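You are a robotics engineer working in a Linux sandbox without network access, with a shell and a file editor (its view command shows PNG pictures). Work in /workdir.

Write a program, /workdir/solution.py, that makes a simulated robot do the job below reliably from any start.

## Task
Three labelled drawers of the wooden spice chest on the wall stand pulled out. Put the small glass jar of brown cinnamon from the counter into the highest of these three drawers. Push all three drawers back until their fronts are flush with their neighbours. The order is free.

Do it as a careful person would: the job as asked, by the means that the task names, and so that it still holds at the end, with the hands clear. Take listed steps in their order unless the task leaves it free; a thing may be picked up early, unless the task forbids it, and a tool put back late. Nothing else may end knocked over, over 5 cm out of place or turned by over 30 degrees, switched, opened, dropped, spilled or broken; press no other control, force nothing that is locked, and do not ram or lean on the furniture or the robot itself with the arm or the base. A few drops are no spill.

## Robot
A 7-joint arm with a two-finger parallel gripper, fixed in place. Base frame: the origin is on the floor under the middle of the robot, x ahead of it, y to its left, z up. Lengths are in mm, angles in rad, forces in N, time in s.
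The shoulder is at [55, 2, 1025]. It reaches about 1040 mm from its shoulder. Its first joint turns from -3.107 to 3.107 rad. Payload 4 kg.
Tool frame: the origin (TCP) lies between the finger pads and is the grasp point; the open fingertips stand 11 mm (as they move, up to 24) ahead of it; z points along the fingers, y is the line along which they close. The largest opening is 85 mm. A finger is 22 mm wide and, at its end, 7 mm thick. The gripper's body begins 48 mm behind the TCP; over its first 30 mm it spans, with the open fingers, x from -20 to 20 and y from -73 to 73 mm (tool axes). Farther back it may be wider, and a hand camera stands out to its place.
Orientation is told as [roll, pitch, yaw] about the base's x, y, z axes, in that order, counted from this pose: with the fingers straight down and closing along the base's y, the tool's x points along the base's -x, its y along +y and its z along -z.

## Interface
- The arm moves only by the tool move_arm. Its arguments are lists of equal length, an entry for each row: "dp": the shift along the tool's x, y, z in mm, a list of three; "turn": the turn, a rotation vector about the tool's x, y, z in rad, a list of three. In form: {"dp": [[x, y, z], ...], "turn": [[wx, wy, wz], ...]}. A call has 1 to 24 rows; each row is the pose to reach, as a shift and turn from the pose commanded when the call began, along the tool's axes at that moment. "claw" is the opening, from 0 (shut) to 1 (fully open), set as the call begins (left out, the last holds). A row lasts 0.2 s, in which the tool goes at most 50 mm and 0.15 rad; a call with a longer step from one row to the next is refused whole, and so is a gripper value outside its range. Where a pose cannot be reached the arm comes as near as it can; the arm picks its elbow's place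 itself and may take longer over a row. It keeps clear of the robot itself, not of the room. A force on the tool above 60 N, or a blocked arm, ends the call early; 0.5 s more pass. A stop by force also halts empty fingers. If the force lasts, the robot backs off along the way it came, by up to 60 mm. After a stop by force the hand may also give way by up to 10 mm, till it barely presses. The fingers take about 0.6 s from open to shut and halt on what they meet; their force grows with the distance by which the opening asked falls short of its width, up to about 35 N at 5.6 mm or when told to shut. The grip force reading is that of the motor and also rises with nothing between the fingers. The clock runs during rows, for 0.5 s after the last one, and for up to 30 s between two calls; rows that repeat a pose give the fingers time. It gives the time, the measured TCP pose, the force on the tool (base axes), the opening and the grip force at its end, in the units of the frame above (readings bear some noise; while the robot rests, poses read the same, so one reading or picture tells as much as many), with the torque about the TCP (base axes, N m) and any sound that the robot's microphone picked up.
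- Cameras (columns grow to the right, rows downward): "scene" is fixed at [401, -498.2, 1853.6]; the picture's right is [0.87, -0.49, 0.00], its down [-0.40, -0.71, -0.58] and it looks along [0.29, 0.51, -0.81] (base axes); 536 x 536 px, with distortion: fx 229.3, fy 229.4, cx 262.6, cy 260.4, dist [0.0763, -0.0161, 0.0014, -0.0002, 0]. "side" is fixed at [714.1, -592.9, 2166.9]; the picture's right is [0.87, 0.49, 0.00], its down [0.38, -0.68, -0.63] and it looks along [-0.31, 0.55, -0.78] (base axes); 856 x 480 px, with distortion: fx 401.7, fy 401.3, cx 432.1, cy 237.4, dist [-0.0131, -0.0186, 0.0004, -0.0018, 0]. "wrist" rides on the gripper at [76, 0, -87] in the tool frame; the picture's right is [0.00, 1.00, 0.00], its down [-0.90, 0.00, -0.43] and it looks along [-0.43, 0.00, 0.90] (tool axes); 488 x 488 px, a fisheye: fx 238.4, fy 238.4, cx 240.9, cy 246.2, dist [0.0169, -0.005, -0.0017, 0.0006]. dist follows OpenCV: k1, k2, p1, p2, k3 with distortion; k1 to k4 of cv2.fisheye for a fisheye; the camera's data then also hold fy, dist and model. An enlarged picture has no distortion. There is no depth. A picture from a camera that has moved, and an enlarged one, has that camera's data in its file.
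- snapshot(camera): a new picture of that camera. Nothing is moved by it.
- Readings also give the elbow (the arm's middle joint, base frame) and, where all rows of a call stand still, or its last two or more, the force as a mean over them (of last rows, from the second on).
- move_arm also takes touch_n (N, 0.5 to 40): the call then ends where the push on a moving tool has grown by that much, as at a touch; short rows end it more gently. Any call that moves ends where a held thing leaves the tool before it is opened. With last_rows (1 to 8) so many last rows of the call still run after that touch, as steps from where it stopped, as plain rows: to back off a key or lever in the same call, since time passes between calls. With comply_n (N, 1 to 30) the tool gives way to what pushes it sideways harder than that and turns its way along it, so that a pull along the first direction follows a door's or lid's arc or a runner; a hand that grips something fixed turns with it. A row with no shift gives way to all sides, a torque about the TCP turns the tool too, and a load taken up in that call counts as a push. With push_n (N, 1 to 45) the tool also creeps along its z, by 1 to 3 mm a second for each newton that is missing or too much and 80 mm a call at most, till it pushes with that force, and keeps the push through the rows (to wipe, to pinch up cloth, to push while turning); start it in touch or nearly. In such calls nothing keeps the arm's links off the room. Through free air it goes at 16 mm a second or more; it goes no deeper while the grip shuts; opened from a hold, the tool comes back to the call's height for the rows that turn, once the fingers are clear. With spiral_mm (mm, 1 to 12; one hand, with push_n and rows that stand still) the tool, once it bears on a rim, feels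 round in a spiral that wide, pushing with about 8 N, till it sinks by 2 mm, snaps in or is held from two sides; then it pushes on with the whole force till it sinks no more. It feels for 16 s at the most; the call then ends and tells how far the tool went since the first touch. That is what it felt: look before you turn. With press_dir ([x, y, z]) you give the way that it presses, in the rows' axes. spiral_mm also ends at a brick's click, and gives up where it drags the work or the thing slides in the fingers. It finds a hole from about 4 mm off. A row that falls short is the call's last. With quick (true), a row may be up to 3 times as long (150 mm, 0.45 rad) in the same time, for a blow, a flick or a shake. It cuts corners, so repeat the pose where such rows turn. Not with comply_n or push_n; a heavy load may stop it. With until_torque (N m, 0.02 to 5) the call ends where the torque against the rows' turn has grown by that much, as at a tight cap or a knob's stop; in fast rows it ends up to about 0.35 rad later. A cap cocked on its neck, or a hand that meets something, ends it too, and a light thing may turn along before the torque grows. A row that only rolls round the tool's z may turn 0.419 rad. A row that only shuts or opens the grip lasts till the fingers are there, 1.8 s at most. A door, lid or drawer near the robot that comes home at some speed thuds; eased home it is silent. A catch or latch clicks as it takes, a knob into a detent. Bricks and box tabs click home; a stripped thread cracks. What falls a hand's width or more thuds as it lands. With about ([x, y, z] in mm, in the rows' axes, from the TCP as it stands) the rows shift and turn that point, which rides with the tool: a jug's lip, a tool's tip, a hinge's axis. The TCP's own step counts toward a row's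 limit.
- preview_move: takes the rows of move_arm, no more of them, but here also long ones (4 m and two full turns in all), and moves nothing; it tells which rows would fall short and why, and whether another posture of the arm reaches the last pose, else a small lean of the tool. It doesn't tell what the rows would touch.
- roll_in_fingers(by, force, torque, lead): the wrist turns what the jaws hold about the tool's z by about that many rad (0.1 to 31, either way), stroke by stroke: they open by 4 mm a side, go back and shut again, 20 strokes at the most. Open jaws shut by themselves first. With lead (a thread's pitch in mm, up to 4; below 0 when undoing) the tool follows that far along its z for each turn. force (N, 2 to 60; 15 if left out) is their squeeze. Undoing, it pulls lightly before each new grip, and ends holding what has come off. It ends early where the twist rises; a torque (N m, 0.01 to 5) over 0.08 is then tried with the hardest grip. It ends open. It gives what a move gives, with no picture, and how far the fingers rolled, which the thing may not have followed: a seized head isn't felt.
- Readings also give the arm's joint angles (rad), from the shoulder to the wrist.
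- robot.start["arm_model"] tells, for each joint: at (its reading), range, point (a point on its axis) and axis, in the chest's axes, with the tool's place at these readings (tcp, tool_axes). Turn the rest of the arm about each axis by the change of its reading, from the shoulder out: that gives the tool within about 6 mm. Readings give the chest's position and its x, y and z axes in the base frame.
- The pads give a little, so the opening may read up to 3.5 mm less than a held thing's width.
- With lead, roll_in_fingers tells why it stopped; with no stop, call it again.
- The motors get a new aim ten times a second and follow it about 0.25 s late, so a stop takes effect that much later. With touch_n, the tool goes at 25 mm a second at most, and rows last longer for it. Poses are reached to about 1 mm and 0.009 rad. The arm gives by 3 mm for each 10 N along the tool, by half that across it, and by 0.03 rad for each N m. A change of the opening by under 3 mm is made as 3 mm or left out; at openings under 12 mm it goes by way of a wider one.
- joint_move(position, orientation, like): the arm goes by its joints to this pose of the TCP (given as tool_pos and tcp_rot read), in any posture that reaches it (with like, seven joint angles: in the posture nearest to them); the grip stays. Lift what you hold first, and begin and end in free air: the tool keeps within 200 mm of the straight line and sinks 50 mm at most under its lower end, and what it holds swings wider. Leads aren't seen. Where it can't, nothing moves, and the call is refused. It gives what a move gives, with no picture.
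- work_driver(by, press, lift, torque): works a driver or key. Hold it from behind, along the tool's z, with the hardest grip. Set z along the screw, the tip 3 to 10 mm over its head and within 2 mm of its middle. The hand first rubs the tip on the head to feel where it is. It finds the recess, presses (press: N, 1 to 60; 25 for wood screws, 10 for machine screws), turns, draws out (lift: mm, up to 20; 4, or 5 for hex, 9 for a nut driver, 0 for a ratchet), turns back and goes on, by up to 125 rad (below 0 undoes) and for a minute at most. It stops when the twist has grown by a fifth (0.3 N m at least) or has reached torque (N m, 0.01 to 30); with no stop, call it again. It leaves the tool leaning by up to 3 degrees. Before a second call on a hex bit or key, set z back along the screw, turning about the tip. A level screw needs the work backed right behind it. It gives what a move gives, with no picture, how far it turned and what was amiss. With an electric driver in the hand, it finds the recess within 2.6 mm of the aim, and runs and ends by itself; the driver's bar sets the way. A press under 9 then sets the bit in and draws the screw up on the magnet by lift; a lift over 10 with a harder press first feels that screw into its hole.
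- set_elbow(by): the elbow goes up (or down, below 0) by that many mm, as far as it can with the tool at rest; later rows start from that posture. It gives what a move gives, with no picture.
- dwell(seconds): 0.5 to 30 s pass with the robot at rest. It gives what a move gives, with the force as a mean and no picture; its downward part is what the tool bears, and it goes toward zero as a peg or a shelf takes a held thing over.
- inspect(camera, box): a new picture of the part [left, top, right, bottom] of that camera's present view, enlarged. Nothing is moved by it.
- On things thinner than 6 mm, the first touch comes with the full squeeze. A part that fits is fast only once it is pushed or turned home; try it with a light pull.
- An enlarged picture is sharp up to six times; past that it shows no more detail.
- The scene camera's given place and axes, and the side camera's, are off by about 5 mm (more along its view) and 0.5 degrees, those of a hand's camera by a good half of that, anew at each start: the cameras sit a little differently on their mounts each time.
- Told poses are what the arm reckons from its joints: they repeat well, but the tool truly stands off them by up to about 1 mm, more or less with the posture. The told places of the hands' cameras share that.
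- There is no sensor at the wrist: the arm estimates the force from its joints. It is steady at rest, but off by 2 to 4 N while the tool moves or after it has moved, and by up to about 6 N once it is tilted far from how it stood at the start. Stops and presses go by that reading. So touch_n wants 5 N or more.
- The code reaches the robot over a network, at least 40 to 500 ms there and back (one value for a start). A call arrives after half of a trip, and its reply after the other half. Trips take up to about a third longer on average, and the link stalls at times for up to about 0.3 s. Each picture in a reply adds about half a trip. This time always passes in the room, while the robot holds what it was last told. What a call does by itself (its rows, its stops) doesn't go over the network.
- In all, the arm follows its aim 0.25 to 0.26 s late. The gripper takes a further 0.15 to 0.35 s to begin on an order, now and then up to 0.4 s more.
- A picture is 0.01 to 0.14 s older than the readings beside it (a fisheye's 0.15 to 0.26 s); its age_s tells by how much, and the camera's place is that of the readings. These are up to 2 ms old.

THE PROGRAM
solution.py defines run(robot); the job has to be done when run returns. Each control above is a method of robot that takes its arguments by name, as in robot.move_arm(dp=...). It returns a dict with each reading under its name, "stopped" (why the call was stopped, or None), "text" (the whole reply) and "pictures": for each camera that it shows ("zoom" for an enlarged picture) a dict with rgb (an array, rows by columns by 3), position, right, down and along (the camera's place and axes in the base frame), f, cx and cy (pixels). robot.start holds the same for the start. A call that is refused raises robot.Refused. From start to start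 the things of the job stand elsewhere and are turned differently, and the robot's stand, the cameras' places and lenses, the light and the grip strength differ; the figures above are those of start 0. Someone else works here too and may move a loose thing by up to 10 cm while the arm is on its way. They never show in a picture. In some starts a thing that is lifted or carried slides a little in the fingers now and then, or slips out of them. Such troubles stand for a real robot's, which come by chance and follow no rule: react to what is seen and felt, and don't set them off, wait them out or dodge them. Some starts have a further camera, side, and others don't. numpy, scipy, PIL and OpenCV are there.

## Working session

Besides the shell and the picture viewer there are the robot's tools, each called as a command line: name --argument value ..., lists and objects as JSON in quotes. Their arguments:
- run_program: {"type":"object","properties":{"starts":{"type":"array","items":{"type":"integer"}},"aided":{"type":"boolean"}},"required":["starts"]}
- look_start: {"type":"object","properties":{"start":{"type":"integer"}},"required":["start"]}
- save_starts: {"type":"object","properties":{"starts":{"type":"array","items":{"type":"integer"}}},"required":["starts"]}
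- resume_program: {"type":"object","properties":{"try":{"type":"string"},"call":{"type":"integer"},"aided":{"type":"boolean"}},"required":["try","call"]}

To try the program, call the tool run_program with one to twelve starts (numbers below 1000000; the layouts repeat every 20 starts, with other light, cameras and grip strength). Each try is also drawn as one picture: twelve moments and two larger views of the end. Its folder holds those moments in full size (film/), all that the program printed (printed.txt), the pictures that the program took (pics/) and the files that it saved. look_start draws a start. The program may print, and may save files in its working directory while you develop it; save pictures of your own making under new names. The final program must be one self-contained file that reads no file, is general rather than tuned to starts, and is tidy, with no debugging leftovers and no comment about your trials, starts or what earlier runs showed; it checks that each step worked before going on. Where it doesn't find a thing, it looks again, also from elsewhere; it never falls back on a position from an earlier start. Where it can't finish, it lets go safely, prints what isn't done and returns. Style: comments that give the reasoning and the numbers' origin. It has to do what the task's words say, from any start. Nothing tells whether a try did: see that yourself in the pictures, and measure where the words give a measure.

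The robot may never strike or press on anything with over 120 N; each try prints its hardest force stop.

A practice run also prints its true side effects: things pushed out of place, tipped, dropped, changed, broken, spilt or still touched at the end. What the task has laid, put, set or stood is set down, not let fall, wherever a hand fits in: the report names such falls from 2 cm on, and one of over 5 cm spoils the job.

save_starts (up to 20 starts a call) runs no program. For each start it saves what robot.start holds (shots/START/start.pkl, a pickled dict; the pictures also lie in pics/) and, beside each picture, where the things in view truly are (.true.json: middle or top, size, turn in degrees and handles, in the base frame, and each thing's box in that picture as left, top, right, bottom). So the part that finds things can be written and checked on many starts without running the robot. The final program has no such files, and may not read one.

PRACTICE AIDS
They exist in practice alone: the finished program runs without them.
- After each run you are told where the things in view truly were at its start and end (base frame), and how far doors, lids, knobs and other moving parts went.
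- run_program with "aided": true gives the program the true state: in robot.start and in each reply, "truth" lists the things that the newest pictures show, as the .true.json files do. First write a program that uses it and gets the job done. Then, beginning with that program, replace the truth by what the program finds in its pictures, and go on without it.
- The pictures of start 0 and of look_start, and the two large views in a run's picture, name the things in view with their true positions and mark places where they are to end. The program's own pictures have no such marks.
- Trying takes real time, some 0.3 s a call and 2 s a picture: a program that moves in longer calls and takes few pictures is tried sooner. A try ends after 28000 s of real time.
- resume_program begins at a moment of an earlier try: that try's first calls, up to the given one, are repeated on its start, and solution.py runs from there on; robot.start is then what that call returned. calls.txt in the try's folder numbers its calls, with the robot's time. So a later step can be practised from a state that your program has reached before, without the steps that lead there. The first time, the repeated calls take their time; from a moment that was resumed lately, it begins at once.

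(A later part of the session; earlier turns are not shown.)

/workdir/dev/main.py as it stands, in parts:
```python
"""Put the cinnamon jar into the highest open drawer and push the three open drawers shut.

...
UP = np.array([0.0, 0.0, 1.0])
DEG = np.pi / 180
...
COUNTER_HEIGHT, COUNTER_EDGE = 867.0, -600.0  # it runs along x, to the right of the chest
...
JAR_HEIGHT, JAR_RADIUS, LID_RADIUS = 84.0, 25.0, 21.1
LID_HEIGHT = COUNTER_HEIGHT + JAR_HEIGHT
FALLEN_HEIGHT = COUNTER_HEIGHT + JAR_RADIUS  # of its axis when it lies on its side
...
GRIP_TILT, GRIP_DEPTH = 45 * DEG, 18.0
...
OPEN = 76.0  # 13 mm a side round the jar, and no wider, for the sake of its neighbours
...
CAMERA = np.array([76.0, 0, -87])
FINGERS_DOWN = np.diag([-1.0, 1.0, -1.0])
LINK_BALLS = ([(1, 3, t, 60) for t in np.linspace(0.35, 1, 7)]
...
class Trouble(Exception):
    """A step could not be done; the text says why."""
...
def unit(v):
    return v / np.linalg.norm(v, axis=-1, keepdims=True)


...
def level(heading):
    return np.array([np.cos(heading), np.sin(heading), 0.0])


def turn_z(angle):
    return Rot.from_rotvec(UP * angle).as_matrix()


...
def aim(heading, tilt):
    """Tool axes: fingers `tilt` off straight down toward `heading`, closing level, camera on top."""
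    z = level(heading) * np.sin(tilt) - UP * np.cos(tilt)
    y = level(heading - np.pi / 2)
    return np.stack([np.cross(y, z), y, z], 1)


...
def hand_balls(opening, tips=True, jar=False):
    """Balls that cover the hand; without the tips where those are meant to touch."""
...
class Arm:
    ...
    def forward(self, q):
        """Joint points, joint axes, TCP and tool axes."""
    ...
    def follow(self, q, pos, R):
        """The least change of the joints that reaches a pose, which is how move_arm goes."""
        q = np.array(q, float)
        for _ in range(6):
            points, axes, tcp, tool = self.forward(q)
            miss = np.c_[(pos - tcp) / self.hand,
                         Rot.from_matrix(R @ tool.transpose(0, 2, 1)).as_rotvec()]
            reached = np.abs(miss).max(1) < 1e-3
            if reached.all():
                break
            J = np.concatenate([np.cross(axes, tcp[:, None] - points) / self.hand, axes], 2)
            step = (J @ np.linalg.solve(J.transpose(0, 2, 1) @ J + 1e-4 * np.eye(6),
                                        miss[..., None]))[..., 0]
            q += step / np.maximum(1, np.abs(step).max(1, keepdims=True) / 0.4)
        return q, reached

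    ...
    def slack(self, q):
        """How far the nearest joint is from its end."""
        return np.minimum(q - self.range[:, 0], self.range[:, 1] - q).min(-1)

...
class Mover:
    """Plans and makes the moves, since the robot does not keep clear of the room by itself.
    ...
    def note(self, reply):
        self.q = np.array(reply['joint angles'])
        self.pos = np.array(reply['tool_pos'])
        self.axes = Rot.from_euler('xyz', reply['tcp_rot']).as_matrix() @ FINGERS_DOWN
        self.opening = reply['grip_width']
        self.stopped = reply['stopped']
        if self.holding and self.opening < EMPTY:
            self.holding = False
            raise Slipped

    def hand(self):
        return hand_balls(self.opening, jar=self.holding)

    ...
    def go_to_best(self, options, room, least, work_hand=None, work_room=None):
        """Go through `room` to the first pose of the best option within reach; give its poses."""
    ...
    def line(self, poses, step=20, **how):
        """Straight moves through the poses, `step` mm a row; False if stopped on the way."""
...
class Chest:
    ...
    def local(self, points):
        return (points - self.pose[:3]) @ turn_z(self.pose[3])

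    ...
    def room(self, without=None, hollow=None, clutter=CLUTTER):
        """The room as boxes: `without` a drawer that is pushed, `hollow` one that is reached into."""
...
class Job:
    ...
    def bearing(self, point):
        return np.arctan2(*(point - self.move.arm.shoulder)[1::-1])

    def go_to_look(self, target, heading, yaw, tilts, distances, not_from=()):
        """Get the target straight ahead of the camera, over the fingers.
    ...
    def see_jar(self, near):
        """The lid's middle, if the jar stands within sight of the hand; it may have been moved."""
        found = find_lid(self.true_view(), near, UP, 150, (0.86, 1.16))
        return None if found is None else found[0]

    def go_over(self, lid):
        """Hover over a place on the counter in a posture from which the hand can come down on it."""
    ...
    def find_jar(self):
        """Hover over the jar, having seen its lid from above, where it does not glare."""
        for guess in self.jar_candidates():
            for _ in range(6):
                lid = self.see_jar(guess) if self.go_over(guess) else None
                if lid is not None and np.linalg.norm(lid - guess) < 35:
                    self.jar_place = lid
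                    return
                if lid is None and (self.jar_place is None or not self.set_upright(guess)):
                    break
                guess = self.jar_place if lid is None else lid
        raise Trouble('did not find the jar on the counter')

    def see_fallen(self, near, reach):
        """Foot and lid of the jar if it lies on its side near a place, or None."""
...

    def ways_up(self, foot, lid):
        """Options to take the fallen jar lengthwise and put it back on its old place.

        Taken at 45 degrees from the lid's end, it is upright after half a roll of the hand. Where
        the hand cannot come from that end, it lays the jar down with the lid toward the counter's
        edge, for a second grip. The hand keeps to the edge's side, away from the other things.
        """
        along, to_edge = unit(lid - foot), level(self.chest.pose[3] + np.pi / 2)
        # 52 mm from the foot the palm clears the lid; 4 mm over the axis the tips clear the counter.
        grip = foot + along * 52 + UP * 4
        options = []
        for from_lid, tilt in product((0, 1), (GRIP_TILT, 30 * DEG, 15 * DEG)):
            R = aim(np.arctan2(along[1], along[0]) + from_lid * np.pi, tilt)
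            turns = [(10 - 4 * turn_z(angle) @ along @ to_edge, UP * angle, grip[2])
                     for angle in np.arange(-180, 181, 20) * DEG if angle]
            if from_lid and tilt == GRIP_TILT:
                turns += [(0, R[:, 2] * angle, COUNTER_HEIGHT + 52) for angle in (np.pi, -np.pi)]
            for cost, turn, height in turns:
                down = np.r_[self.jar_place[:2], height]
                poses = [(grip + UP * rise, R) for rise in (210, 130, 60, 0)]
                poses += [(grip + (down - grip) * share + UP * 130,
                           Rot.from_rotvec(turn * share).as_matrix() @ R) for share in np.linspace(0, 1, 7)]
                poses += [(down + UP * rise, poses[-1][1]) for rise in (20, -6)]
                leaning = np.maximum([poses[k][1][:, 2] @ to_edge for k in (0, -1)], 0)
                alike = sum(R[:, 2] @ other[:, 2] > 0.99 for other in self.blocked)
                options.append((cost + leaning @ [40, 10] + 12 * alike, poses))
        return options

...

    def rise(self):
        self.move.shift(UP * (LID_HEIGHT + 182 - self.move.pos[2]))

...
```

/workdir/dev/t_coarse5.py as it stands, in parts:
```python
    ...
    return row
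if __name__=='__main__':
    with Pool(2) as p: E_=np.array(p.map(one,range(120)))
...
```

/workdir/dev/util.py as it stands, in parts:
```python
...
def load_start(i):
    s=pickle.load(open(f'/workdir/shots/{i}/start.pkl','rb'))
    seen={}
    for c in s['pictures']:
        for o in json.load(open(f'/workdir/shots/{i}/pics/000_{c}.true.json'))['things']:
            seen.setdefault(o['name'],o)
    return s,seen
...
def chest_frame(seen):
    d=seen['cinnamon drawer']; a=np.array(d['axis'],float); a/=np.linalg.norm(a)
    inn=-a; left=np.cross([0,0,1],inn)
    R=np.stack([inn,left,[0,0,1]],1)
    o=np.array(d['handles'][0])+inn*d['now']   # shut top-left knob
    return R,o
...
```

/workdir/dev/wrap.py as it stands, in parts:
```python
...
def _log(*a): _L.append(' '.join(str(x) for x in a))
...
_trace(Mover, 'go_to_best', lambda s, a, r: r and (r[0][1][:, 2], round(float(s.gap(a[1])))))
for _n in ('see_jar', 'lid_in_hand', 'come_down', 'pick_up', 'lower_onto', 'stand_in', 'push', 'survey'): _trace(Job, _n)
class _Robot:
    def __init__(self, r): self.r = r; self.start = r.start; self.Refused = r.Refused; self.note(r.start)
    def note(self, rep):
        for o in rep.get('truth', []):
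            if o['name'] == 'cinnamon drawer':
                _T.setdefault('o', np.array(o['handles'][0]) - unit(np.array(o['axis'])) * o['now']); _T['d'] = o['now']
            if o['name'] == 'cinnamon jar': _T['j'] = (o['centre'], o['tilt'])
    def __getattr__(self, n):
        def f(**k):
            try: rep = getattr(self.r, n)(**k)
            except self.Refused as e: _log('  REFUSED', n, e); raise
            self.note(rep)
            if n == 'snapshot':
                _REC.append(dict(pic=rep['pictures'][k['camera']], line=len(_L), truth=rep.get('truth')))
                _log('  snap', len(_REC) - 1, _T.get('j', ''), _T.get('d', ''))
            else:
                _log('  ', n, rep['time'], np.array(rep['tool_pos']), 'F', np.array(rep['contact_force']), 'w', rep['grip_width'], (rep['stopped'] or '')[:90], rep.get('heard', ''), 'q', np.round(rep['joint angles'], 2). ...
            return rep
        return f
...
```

```bash
cd /workdir/dev && cat > fake3.py <<'EOF'
"""kinematic fake: the righting of a fallen jar, with true perception"""
import util, sys, time, numpy as np
np.set_printoptions(precision=2,suppress=True,linewidth=200)
def trial(i,seed,src):
    ns={}; exec(src,ns)
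    Rot=ns['Rot']; FD=ns['FINGERS_DOWN']; UP=ns['UP']; level=ns['level']
    s,seen=util.load_start(i); R,o=util.chest_frame(seen); h=np.arctan2(R[1,0],R[0,0])
    rng=np.random.default_rng(seed*100+i); arm=ns['Arm'](s)
    true=ns['Chest'](np.r_[o,h]); true.surveyed=True; true.out={(0,0):120.,(1,2):0.,(2,1):0.}
    jar0=np.array(seen['cinnamon jar']['centre'],float); jar0[2]=ns['LID_HEIGHT']
    while True:
        jar=jar0+(rng.uniform(40,100)*level(rng.uniform(0,7)) if seed%3==2 else 0)
        head=(seed*45+rng.uniform(0,45))*np.pi/180
        c=np.r_[jar[:2],891]+level(head)*45+level(head+np.pi/2)*rng.normal(0,35)
        if true.local(c)[1]<-610 and true.local(jar)[1]<-630: break
        if rng.random()<0.02: return ''
    J=dict(c=c,a=level(head),held=None); L=[]
    class F:
        class Refused(Exception): pass
        start=s; q=np.array(s['joint angles']); w=76; t=0
        def rep(self):
            _,_,p,R=arm.forward(self.q)
            if J['held']: J['c']=p[0]+R[0]@J['held'][0]; J['a']=R[0]@J['held'][1]
            return {'time':self.t,'joint angles':self.q.tolist(),'tool_pos':p[0].tolist(),'tcp_rot':Rot.from_matrix(R[0]@FD).as_euler('xyz').tolist(),'grip_width':self.w,'stopped':None}
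        def joint_move(self,position,orientation,like):
            self.t+=1+np.abs(like-self.q).max()*2; self.q=np.array(like); return self.rep()
        def move_arm(self,dp,turn,claw=None,touch_n=None):
            _,_,p,R=arm.forward(self.q)
            for d,t in zip(dp,turn):
                q,ok=arm.follow(self.q[None],p[0]+R[0]@d,R[0]@Rot.from_rotvec(t).as_matrix()); self.q=q[0]
                if not ok[0] or arm.slack(self.q)<0: L.append('SHORT')
            if claw==0:
                self.w=48; J['held']=(R[0].T@(J['c']-p[0]),R[0].T@J['a']); L.append(f'grip t{np.degrees(np.arccos(-R[0][2,2])):.0f} l{R[0][:,2]@level(h+np.pi/2):.1f}')
            elif claw is not None:
                self.w=claw*85
                if J['held']: L.append('up' if J['a'][2]>0.98 else f'lay{np.degrees(np.arccos(J["a"]@level(h+np.pi/2))):.0f}')
                J['held']=None
            self.t+=0.5+0.2*len(dp); return self.rep()
    Job=ns['Job']
    Job.see_jar=lambda s_,near:np.r_[J['c'][:2],951] if J['a'][2]>0.98 else None
    Job.see_fallen=lambda s_,n,r:None if J['a'][2]>0.98 else np.r_[J['c'][:2],892]+np.outer([-42,42],J['a'])
    Job.jar_candidates=lambda s_:[jar]
    f=F(); job=Job(f); job.chest=true; job.jar_place=jar
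    if not job.go_over(jar): return f'{i} {seed} no hover'
    f.t=0; t=time.time()
    try: job.find_jar(); e='ok'
    except ns['Trouble'] as x: e='TROUBLE'
    return f'{i} {seed} {e} d{np.linalg.norm((c-arm.shoulder)[:2]):.0f} t {f.t:.0f} cpu {time.time()-t:.0f} '+' '.join(dict.fromkeys(L) if 'SHORT' in L else L)
if __name__=='__main__':
    from multiprocessing import Pool
    src=open('main.py').read()
    with Pool(2) as p: r=[x for x in p.starmap(trial,[(i,k,src) for i in eval(sys.argv[1]) for k in eval(sys.argv[2])],1) if x]
    open('fake3.txt','w').write('\n'.join(r)+'\n')
    print(len(r),'trials',sum('ok' in x for x in r),'ok; rounds',np.bincount([x.count('grip') for x in r if 'ok' in x]))
    print('\n'.join(x for x in r if 'ok' not in x or 'SHORT' in x or x.count('grip')>2))
EOF
time OMP_NUM_THREADS=1 OPENBLAS_NUM_THREADS=1 timeout 560 python fake3.py 'range(20)' 'range(8)'; head -16 fake3.txt
```

```text
158 trials 116 ok; rounds [ 0 68 40  8]
0 5 TROUBLE d675 t 287 cpu 5 grip t45 l-0.3 lay101 grip t45 l-0.1 lay99 grip t45 l-0.1 lay101 grip t45 l-0.1 lay99 grip t45 l-0.1 lay101 grip t45 l-0.1 lay99
0 7 ok d613 t 95 cpu 2 grip t15 l-0.3 lay72 SHORT grip t45 l-0.2 up
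1 5 ok d663 t 129 cpu 4 grip t30 l-0.4 lay94 grip t15 l-0.0 lay74 SHORT grip t45 l-0.2 up
1 6 ok d557 t 97 cpu 3 grip t15 l-0.2 lay37 SHORT grip t45 l-0.6 up
3 0 TROUBLE d699 t 3 cpu 0 
3 4 ok d650 t 150 cpu 3 grip t45 l-0.1 lay102 grip t15 l-0.1 lay78 SHORT up
3 6 ok d658 t 130 cpu 4 grip t15 l-0.3 lay89 SHORT grip t15 l0.0 lay69 grip t45 l-0.3 up
3 7 ok d635 t 93 cpu 2 grip t45 l-0.3 lay94 grip t45 l0.1 up SHORT
4 3 ok d687 t 51 cpu 1 grip t45 l-0.2 up SHORT
4 4 TROUBLE d704 t 96 cpu 2 grip t45 l-0.2 lay116 grip t45 l-0.3 lay104 SHORT
4 5 TROUBLE d735 t 255 cpu 6 grip t30 l-0.5 lay118 SHORT grip t45 l-0.3 lay122 grip t45 l-0.4
4 6 TROUBLE d754 t 88 cpu 2 grip t45 l-0.7 lay110 grip t45 l-0.2 SHORT
4 7 TROUBLE d760 t 3 cpu 0 
5 0 TROUBLE d578 t 5 cpu 0 
5 4 TROUBLE d641 t 5 cpu 0 
5 5 TROUBLE d617 t 233 cpu 5 grip t15 l-0.2 lay84 SHORT grip t30 l0.1 lay104 grip t30 l-0.1
6 0 TROUBLE d677 t 51 cpu 1 grip t45 l-0.3 lay109 SHORT
6 5 TROUBLE d643 t 238 cpu 5 grip t30 l-0.2 lay89 SHORT grip t45 l0.0 lay109 grip t45 l-0.2
6 6 TROUBLE d768 t 90 cpu 2 grip t45 l-0.7 lay110 grip t45 l-0.2 SHORT
6 7 TROUBLE d752 t 46 cpu 2 grip t45 l-0.7 lay99 SHORT
7 0 TROUBLE d683 t 220 cpu 6 grip t30 l-0.1 lay87 grip t15 l0.0 lay67 SHORT grip t30 l0.2
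7 1 TROUBLE d724 t 3 cpu 0 
7 2 TROUBLE d720 t 3 cpu 0 
7 6 TROUBLE d674 t 88 cpu 2 grip t30 l-0.5 lay76 grip t15 l0.1 lay56 SHORT
7 7 TROUBLE d692 t 217 cpu 6 grip t30 l-0.4 lay92 grip t30 l-0.0 lay72 grip t30 l0.2 lay92 grip t30 l-0.0 lay72 grip t30 l0.2 lay92 grip t30 l-0.0 lay72
8 4 ok d624 t 101 cpu 3 grip t15 l-0.0 lay31 SHORT grip t45 l-0.6 up
8 5 ok d677 t 99 cpu 3 grip t15 l-0.2 lay68 SHORT grip t45 l-0.3 up
9 4 TROUBLE d668 t 54 cpu 2 grip t45 l-0.2 lay96 SHORT
9 5 TROUBLE d705 t 275 cpu 5 grip t45 l-0.7 lay97 grip t45 l-0.1 lay103 SHORT grip t45 l-0.2
9 6 TROUBLE d721 t 266 cpu 5 grip t45 l-0.6 lay108 grip t45 l-0.2 lay112 grip t45 l-0.3 lay108 grip t45 l-0.2 lay112 grip t45 l-0.3 lay108 grip t45 l-0.2 lay112
9 7 TROUBLE d730 t 3 cpu 0 
10 4 ok d629 t 140 cpu 4 grip t45 l-0.2 lay89 grip t15 l0.0 lay69 SHORT up
10 5 ok d636 t 141 cpu 3 grip t30 l-0.4 lay96 grip t15 l-0.0 lay56 SHORT grip t45 l-0.4 up
10 6 ok d664 t 143 cpu 3 grip t30 l-0.5 lay84 grip t30 l0.0 lay96 SHORT grip t45 l0.1 up
10 7 ok d674 t 133 cpu 3 grip t45 l-0.4 lay85 grip t15 l0.0 lay65 SHORT grip t45 l-0.3 up
11 7 ok d509 t 103 cpu 4 grip t15 l-0.1 lay12 SHORT grip t45 l-0.7 up
12 0 ok d628 t 93 cpu 2 grip t15 l-0.1 lay84 SHORT grip t45 l-0.1 up
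12 5 TROUBLE d722 t 3 cpu 0 
12 6 ok d644 t 133 cpu 3 grip t45 l-0.6 lay98 grip t15 l-0.0 lay78 SHORT grip t45 l-0.1 up
12 7 ok d669 t 93 cpu 2 grip t15 l-0.2 lay83 SHORT grip t45 l-0.1 up
13 0 TROUBLE d800 t 3 cpu 0 
13 4 TROUBLE d740 t 3 cpu 0 
13 5 TROUBLE d790 t 46 cpu 1 grip t45 l-0.7 lay84 SHORT
13 6 TROUBLE d739 t 219 cpu 8 grip t30 l-0.4 lay83 SHORT grip t30 l0.1 lay103 grip t30 l-0.1
13 7 TROUBLE d756 t 217 cpu 6 grip t45 l-0.3 lay79 grip t45 l0.1 lay99 grip t30 l-0.1 SHORT
14 4 ok d604 t 91 cpu 2 grip t30 l-0.2 lay90 SHORT grip t45 l0.0 up
14 5 TROUBLE d703 t 97 cpu 2 grip t45 l-0.6 lay98 grip t45 l-0.1 lay102 SHORT
14 6 ok d659 t 136 cpu 4 grip t30 l-0.5 lay96 grip t15 l-0.0 lay76 SHORT grip t45 l-0.2 up
14 7 ok d593 t 100 cpu 2 grip t30 l-0.2 lay90 SHORT grip t45 l0.0 up
15 4 ok d630 t 94 cpu 2 grip t15 l-0.1 lay65 SHORT grip t45 l-0.3 up
16 3 TROUBLE d727 t 3 cpu 0 
16 4 TROUBLE d672 t 3 cpu 0 
16 5 TROUBLE d797 t 202 cpu 5 grip t45 l-0.5 lay116 SHORT grip t45 l-0.3 lay136
16 6 TROUBLE d767 t 56 cpu 2 grip t45 l-0.7 lay98 SHORT
16 7 TROUBLE d712 t 3 cpu 0 
17 3 TROUBLE d626 t 53 cpu 1 grip t45 l0.0 lay93 SHORT
17 4 TROUBLE d650 t 43 cpu 2 grip t45 l-0.5 lay93 SHORT
17 5 ok d650 t 142 cpu 3 grip t15 l-0.2 lay86 SHORT grip t30 l0.0 lay94 grip t45 l0.1 up
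17 6 TROUBLE d694 t 271 cpu 6 grip t45 l-0.7 lay101 grip t45 l-0.1 lay99 grip t45 l-0.1 lay101 grip t45 l-0.1 lay99 grip t45 l-0.1 lay101 grip t45 l-0.1 lay99
17 7 TROUBLE d678 t 42 cpu 1 grip t30 l-0.2 lay90 SHORT
18 0 TROUBLE d669 t 3 cpu 0 
18 4 ok d595 t 93 cpu 3 grip t15 l-0.1 lay84 SHORT grip t45 l-0.1 up
18 5 TROUBLE d650 t 231 cpu 7 grip t30 l-0.5 lay85 grip t30 l0.0 lay105 grip t30 l-0.1 lay85 grip t30 l0.0 lay105 grip t30 l-0.1 lay85 grip t30 l0.0 lay105
18 6 TROUBLE d668 t 86 cpu 4 grip t45 l-0.6 lay96 grip t15 l-0.0 lay76 SHORT
18 7 TROUBLE d632 t 49 cpu 3 grip t30 l-0.1 lay78 SHORT
19 4 ok d626 t 92 cpu 3 grip t45 l-0.5 lay94 grip t45 l0.0 up SHORT
19 5 ok d628 t 97 cpu 3 grip t15 l-0.2 lay82 SHORT grip t45 l-0.1 up
19 7 ok d587 t 94 cpu 2 grip t15 l-0.1 lay81 SHORT grip t45 l-0.1 up
0 0 ok d586 t 100 cpu 2 grip t15 l-0.1 lay74 grip t45 l-0.2 up
0 1 ok d601 t 53 cpu 3 grip t45 l-0.0 up
0 2 ok d583 t 49 cpu 1 grip t45 l-0.5 up
0 4 ok d579 t 49 cpu 1 grip t45 l-0.4 up
0 5 TROUBLE d675 t 287 cpu 5 grip t45 l-0.3 lay101 grip t45 l-0.1 lay99 grip t45 l-0.1 lay101 grip t45 l-0.1 lay99 grip t45 l-0.1 lay101 grip t45 l-0.1 lay99
0 6 ok d605 t 92 cpu 3 grip t15 l-0.2 lay85 grip t45 l-0.1 up
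0 7 ok d613 t 95 cpu 2 grip t15 l-0.3 lay72 SHORT grip t45 l-0.2 up
1 0 ok d476 t 54 cpu 3 grip t45 l-0.3 up
1 1 ok d476 t 88 cpu 3 grip t15 l-0.3 lay17 grip t45 l-0.7 up
1 2 ok d543 t 47 cpu 1 grip t45 l-0.7 up
1 3 ok d456 t 53 cpu 3 grip t45 l-0.3 up
1 4 ok d555 t 95 cpu 4 grip t15 l-0.1 lay61 grip t45 l-0.3 up
1 5 ok d663 t 129 cpu 4 grip t30 l-0.4 lay94 grip t15 l-0.0 lay74 SHORT grip t45 l-0.2 up
1 6 ok d557 t 97 cpu 3 grip t15 l-0.2 lay37 SHORT grip t45 l-0.6 up
1 7 ok d546 t 98 cpu 3 grip t15 l0.0 lay7 grip t45 l-0.7 up
2 0 ok d596 t 94 cpu 3 grip t15 l-0.1 lay63 grip t45 l-0.3 up
real	3m37.193s
user	6m54.427s
sys	0m7.764s
```

```bash
cd /workdir && python - <<'EOF'
s = open('dev/main.py').read()
old = s[s.index('    def ways_up(self'):s.index('    def rise(self):')]
new = '''    def way_down(self, point, R):
        """Poses down to a point over the counter. The high ones draw in, to stay within reach."""
        inward = -level(self.bearing(point))
        return [(point + UP * rise + inward * back, R) for rise, back in ((210, 110), (140, 55), (70, 0), (0, 0))]

    def ways_up(self, foot, lid):
        """Options to take the fallen jar lengthwise, turn it, and put it down again.

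        Taken at 45 degrees from the lid's end, it is upright after half a roll of the hand. Where
        the hand cannot come from that end, it lays the jar down with the lid toward the robot,
        for a second grip. The hand keeps to the side of the counter's edge, where nothing stands.
        """
        chest = self.chest
        along, to_edge = unit(lid - foot), level(chest.pose[3] + np.pi / 2)
        # 52 mm from the foot the palm clears the lid; 4 mm over the axis the tips clear the counter.
        grip = foot + along * 52 + UP * 4
        # Its old place is known to be free; the one nearest to the robot leaves more reach.
        nearest = chest.place([chest.local(self.move.arm.shoulder)[0], COUNTER_EDGE - 45, 0])
        options = []
        for from_lid, tilt, (extra, place) in product((0, 1), (GRIP_TILT, 30 * DEG, 10 * DEG),
                                                      ((0, self.jar_place), (3, nearest))):
            R = aim(np.arctan2(along[1], along[0]) + from_lid * np.pi, tilt)
            turns = [(20 + 12 * turn_z(angle) @ along @ level(self.bearing(place)), UP * angle, grip[2])
                     for angle in np.arange(-180, 181, 20) * DEG]
            if from_lid and tilt == GRIP_TILT:
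                turns += [(0, R[:, 2] * angle, COUNTER_HEIGHT + 52) for angle in (np.pi, -np.pi)]
            for cost, turn, height in turns:
                turned = Rot.from_rotvec(np.linspace(0 * turn, turn, 7)).as_matrix() @ R
                take, put = self.way_down(grip, R), self.way_down(np.r_[place[:2], height], turned[-1])
                carry = zip(np.linspace(take[1][0], put[1][0], 7), turned)
                cost += extra + 40 * max(R[:, 2] @ to_edge, 0) + 12 * sum(
                    R[:, 2] @ other[:, 2] > 0.99 for other in self.blocked)
                options.append((cost, [*take, take[2], *carry, *put[2:], *put[2::-1]]))
        return options

    def set_upright(self, near):
        """Take a step toward standing up a jar that has fallen over; give where it is then, or None."""
        chest, move = self.chest, self.move
        target = np.r_[near[:2], FALLEN_HEIGHT]
        if not self.go_to_look(target, self.bearing(target), 0, (10, 20, 35, 50), (370, 310, 430)):
            return None
        ends = self.see_fallen(target, 220)
        if ends is None or not self.go_over(np.r_[ends.mean(0)[:2], LID_HEIGHT]):
            return None
        ends = self.see_fallen(ends.mean(0), 120)  # from straight above, this is good to 3 mm
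        poses = ends is not None and move.go_to_best(self.ways_up(*ends), chest.room(), -25,
                                                     hand_balls(OPEN), chest.room(clutter=10))
        if not poses:
            return None
        take, carry, (down, R), leave = poses[:4], poses[4:-4], poses[-4], poses[-3:]
        done = move.line(take[1:], 5, touch_n=8)
        if done:
            move.grip(0)
            done = move.opening > JAR_RADIUS + LID_RADIUS and move.line(carry)
        if done and not move.line([(down + UP * 15, R)], 5, touch_n=12):
            move.line([*carry[::-1], take[-1]])  # something is in the way: back to where it lay
            done = False
        if done:
            move.line([(down - UP * 6, R)], 2, touch_n=8)
        else:
            self.blocked.append(take[0][1])
        move.grip(OPEN)
        place = np.r_[move.pos[:2], LID_HEIGHT]
        move.line(leave if done else take[2::-1])
        return place

'''
s = s.replace(old, new)
old = s[s.index('            for _ in range(6):\n                lid = self.see_jar'):s.index("        raise Trouble('did not find the jar on the counter')")]
new = '''            for _ in range(6):
                lid = self.see_jar(guess) if self.go_over(guess) else None
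                if lid is not None and np.linalg.norm(lid - guess) < 35:
                    self.jar_place = lid
                    return
                # Once it has been seen standing, it may since have slipped and fallen over.
                guess = self.set_upright(guess) if lid is None and self.jar_place is not None else lid
                if guess is None:
                    break
'''
s = s.replace(old, new)
open('dev/main.py', 'w').write(s)
EOF
cd dev && sed -i 's/for x in r if .ok. not in x or .SHORT. in x or x.count(.grip.)>2))/for x in r if "ok" not in x or "SHORT" in x or x.count("grip")>2)[:5000])/' fake3.py && time OMP_NUM_THREADS=1 OPENBLAS_NUM_THREADS=1 timeout 570 python fake3.py 'range(20)' 'range(8)' | cut -c1-150
```

```text
158 trials 152 ok; rounds [ 0 74 77  1]
3 0 TROUBLE d699 t 5 cpu 1 
7 1 TROUBLE d724 t 7 cpu 1 
7 2 TROUBLE d720 t 5 cpu 1 
12 5 TROUBLE d722 t 5 cpu 1 
13 0 TROUBLE d800 t 3 cpu 0 
14 5 ok d703 t 147 cpu 8 grip t10 l-0.1 lay2 grip t10 l-0.2 lay2 grip t45 l-0.7 up
16 3 TROUBLE d727 t 5 cpu 1 
real	6m12.973s
user	12m1.864s
sys	0m8.883s
```

```bash
cd /workdir && sed -i 's/turns = \[(20 + 12 \* turn_z/turns = [(26 + 12 * turn_z/; s/cost += extra + 40 \* max/cost += extra + 60 * max/' dev/main.py && sed -i "s/'stand_in', 'push', 'survey')/'stand_in', 'push', 'survey', 'set_upright')/; s/^class _Robot:/_trace(Job, 'see_fallen', lambda s, a, r: (None if r is None else r[:, :2].round().tolist(), round(getattr(find_fallen, 'best', 0), 2)))\nclass _Robot:/" dev/wrap.py && cat > dev/fault.py <<'EOF'


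# ======== development: let the jar go once, to exercise the recovery
_run2 = run
def run(robot):
    state = {'done': False}
    real_shift = Mover.shift
    def shift(self, by, step=20, **how):
        r = real_shift(self, by, step, **how)
        if self.holding and not state['done'] and by[2] > 60:
            state['done'] = True
            if r:
                _log('FAULT'); print('released on purpose')
                self.robot.move_arm(dp=[[0, 0, 0]], turn=[[0, 0, 0]], claw=0.7)
                self.note(self.robot.move_arm(dp=[[0, 0, 0]], turn=[[0, 0, 0]], claw=0))
        return r
    Mover.shift = shift
    robot.start['pictures'].pop('side', None)
    _run2(robot)
EOF
cat > dev/summ2.py <<'EOF'
import sys, glob, re
for d in sorted(glob.glob(f'runs/{sys.argv[1]}_*'), key=lambda x: int(x.split('start')[1])):
    L = open(glob.glob(f'{d}/**/log.txt', recursive=True)[0]).read().split('\n')
    k = next((i for i, l in enumerate(L) if l.startswith('FAULT') or 'left the tool' in l), None)
    out = []
    for i, l in enumerate(L[k:] if k else []):
        if l.startswith('see_fallen'): out.append(re.search(r'\(\[.*\], \d+\)', L[k + i - 1]).group(0).replace('.0', '') + '=' + l[11:].split(' [')[0 if 'None' in l else slice(0, 2)].__str__().replace('.0', '').replace("'", '') if '(' in L[k + i - 1] else l)
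        elif l.startswith(('set_upright', 'pick_up', 'come_down False')): out.append(l.rsplit(' [', 1)[0])
        elif 'REFUSED' in l: out.append('REF')
        elif 'stopped' in l and 'FAULT' not in l and not any('pick_up True' in x for x in out): out.append('stop@' + l.split(']')[0].split()[-1])
    print(d[5:], ' | '.join(out))
EOF
cat dev/main.py dev/wrap.py dev/fault.py > solution.py
```

```text
(no output)
```

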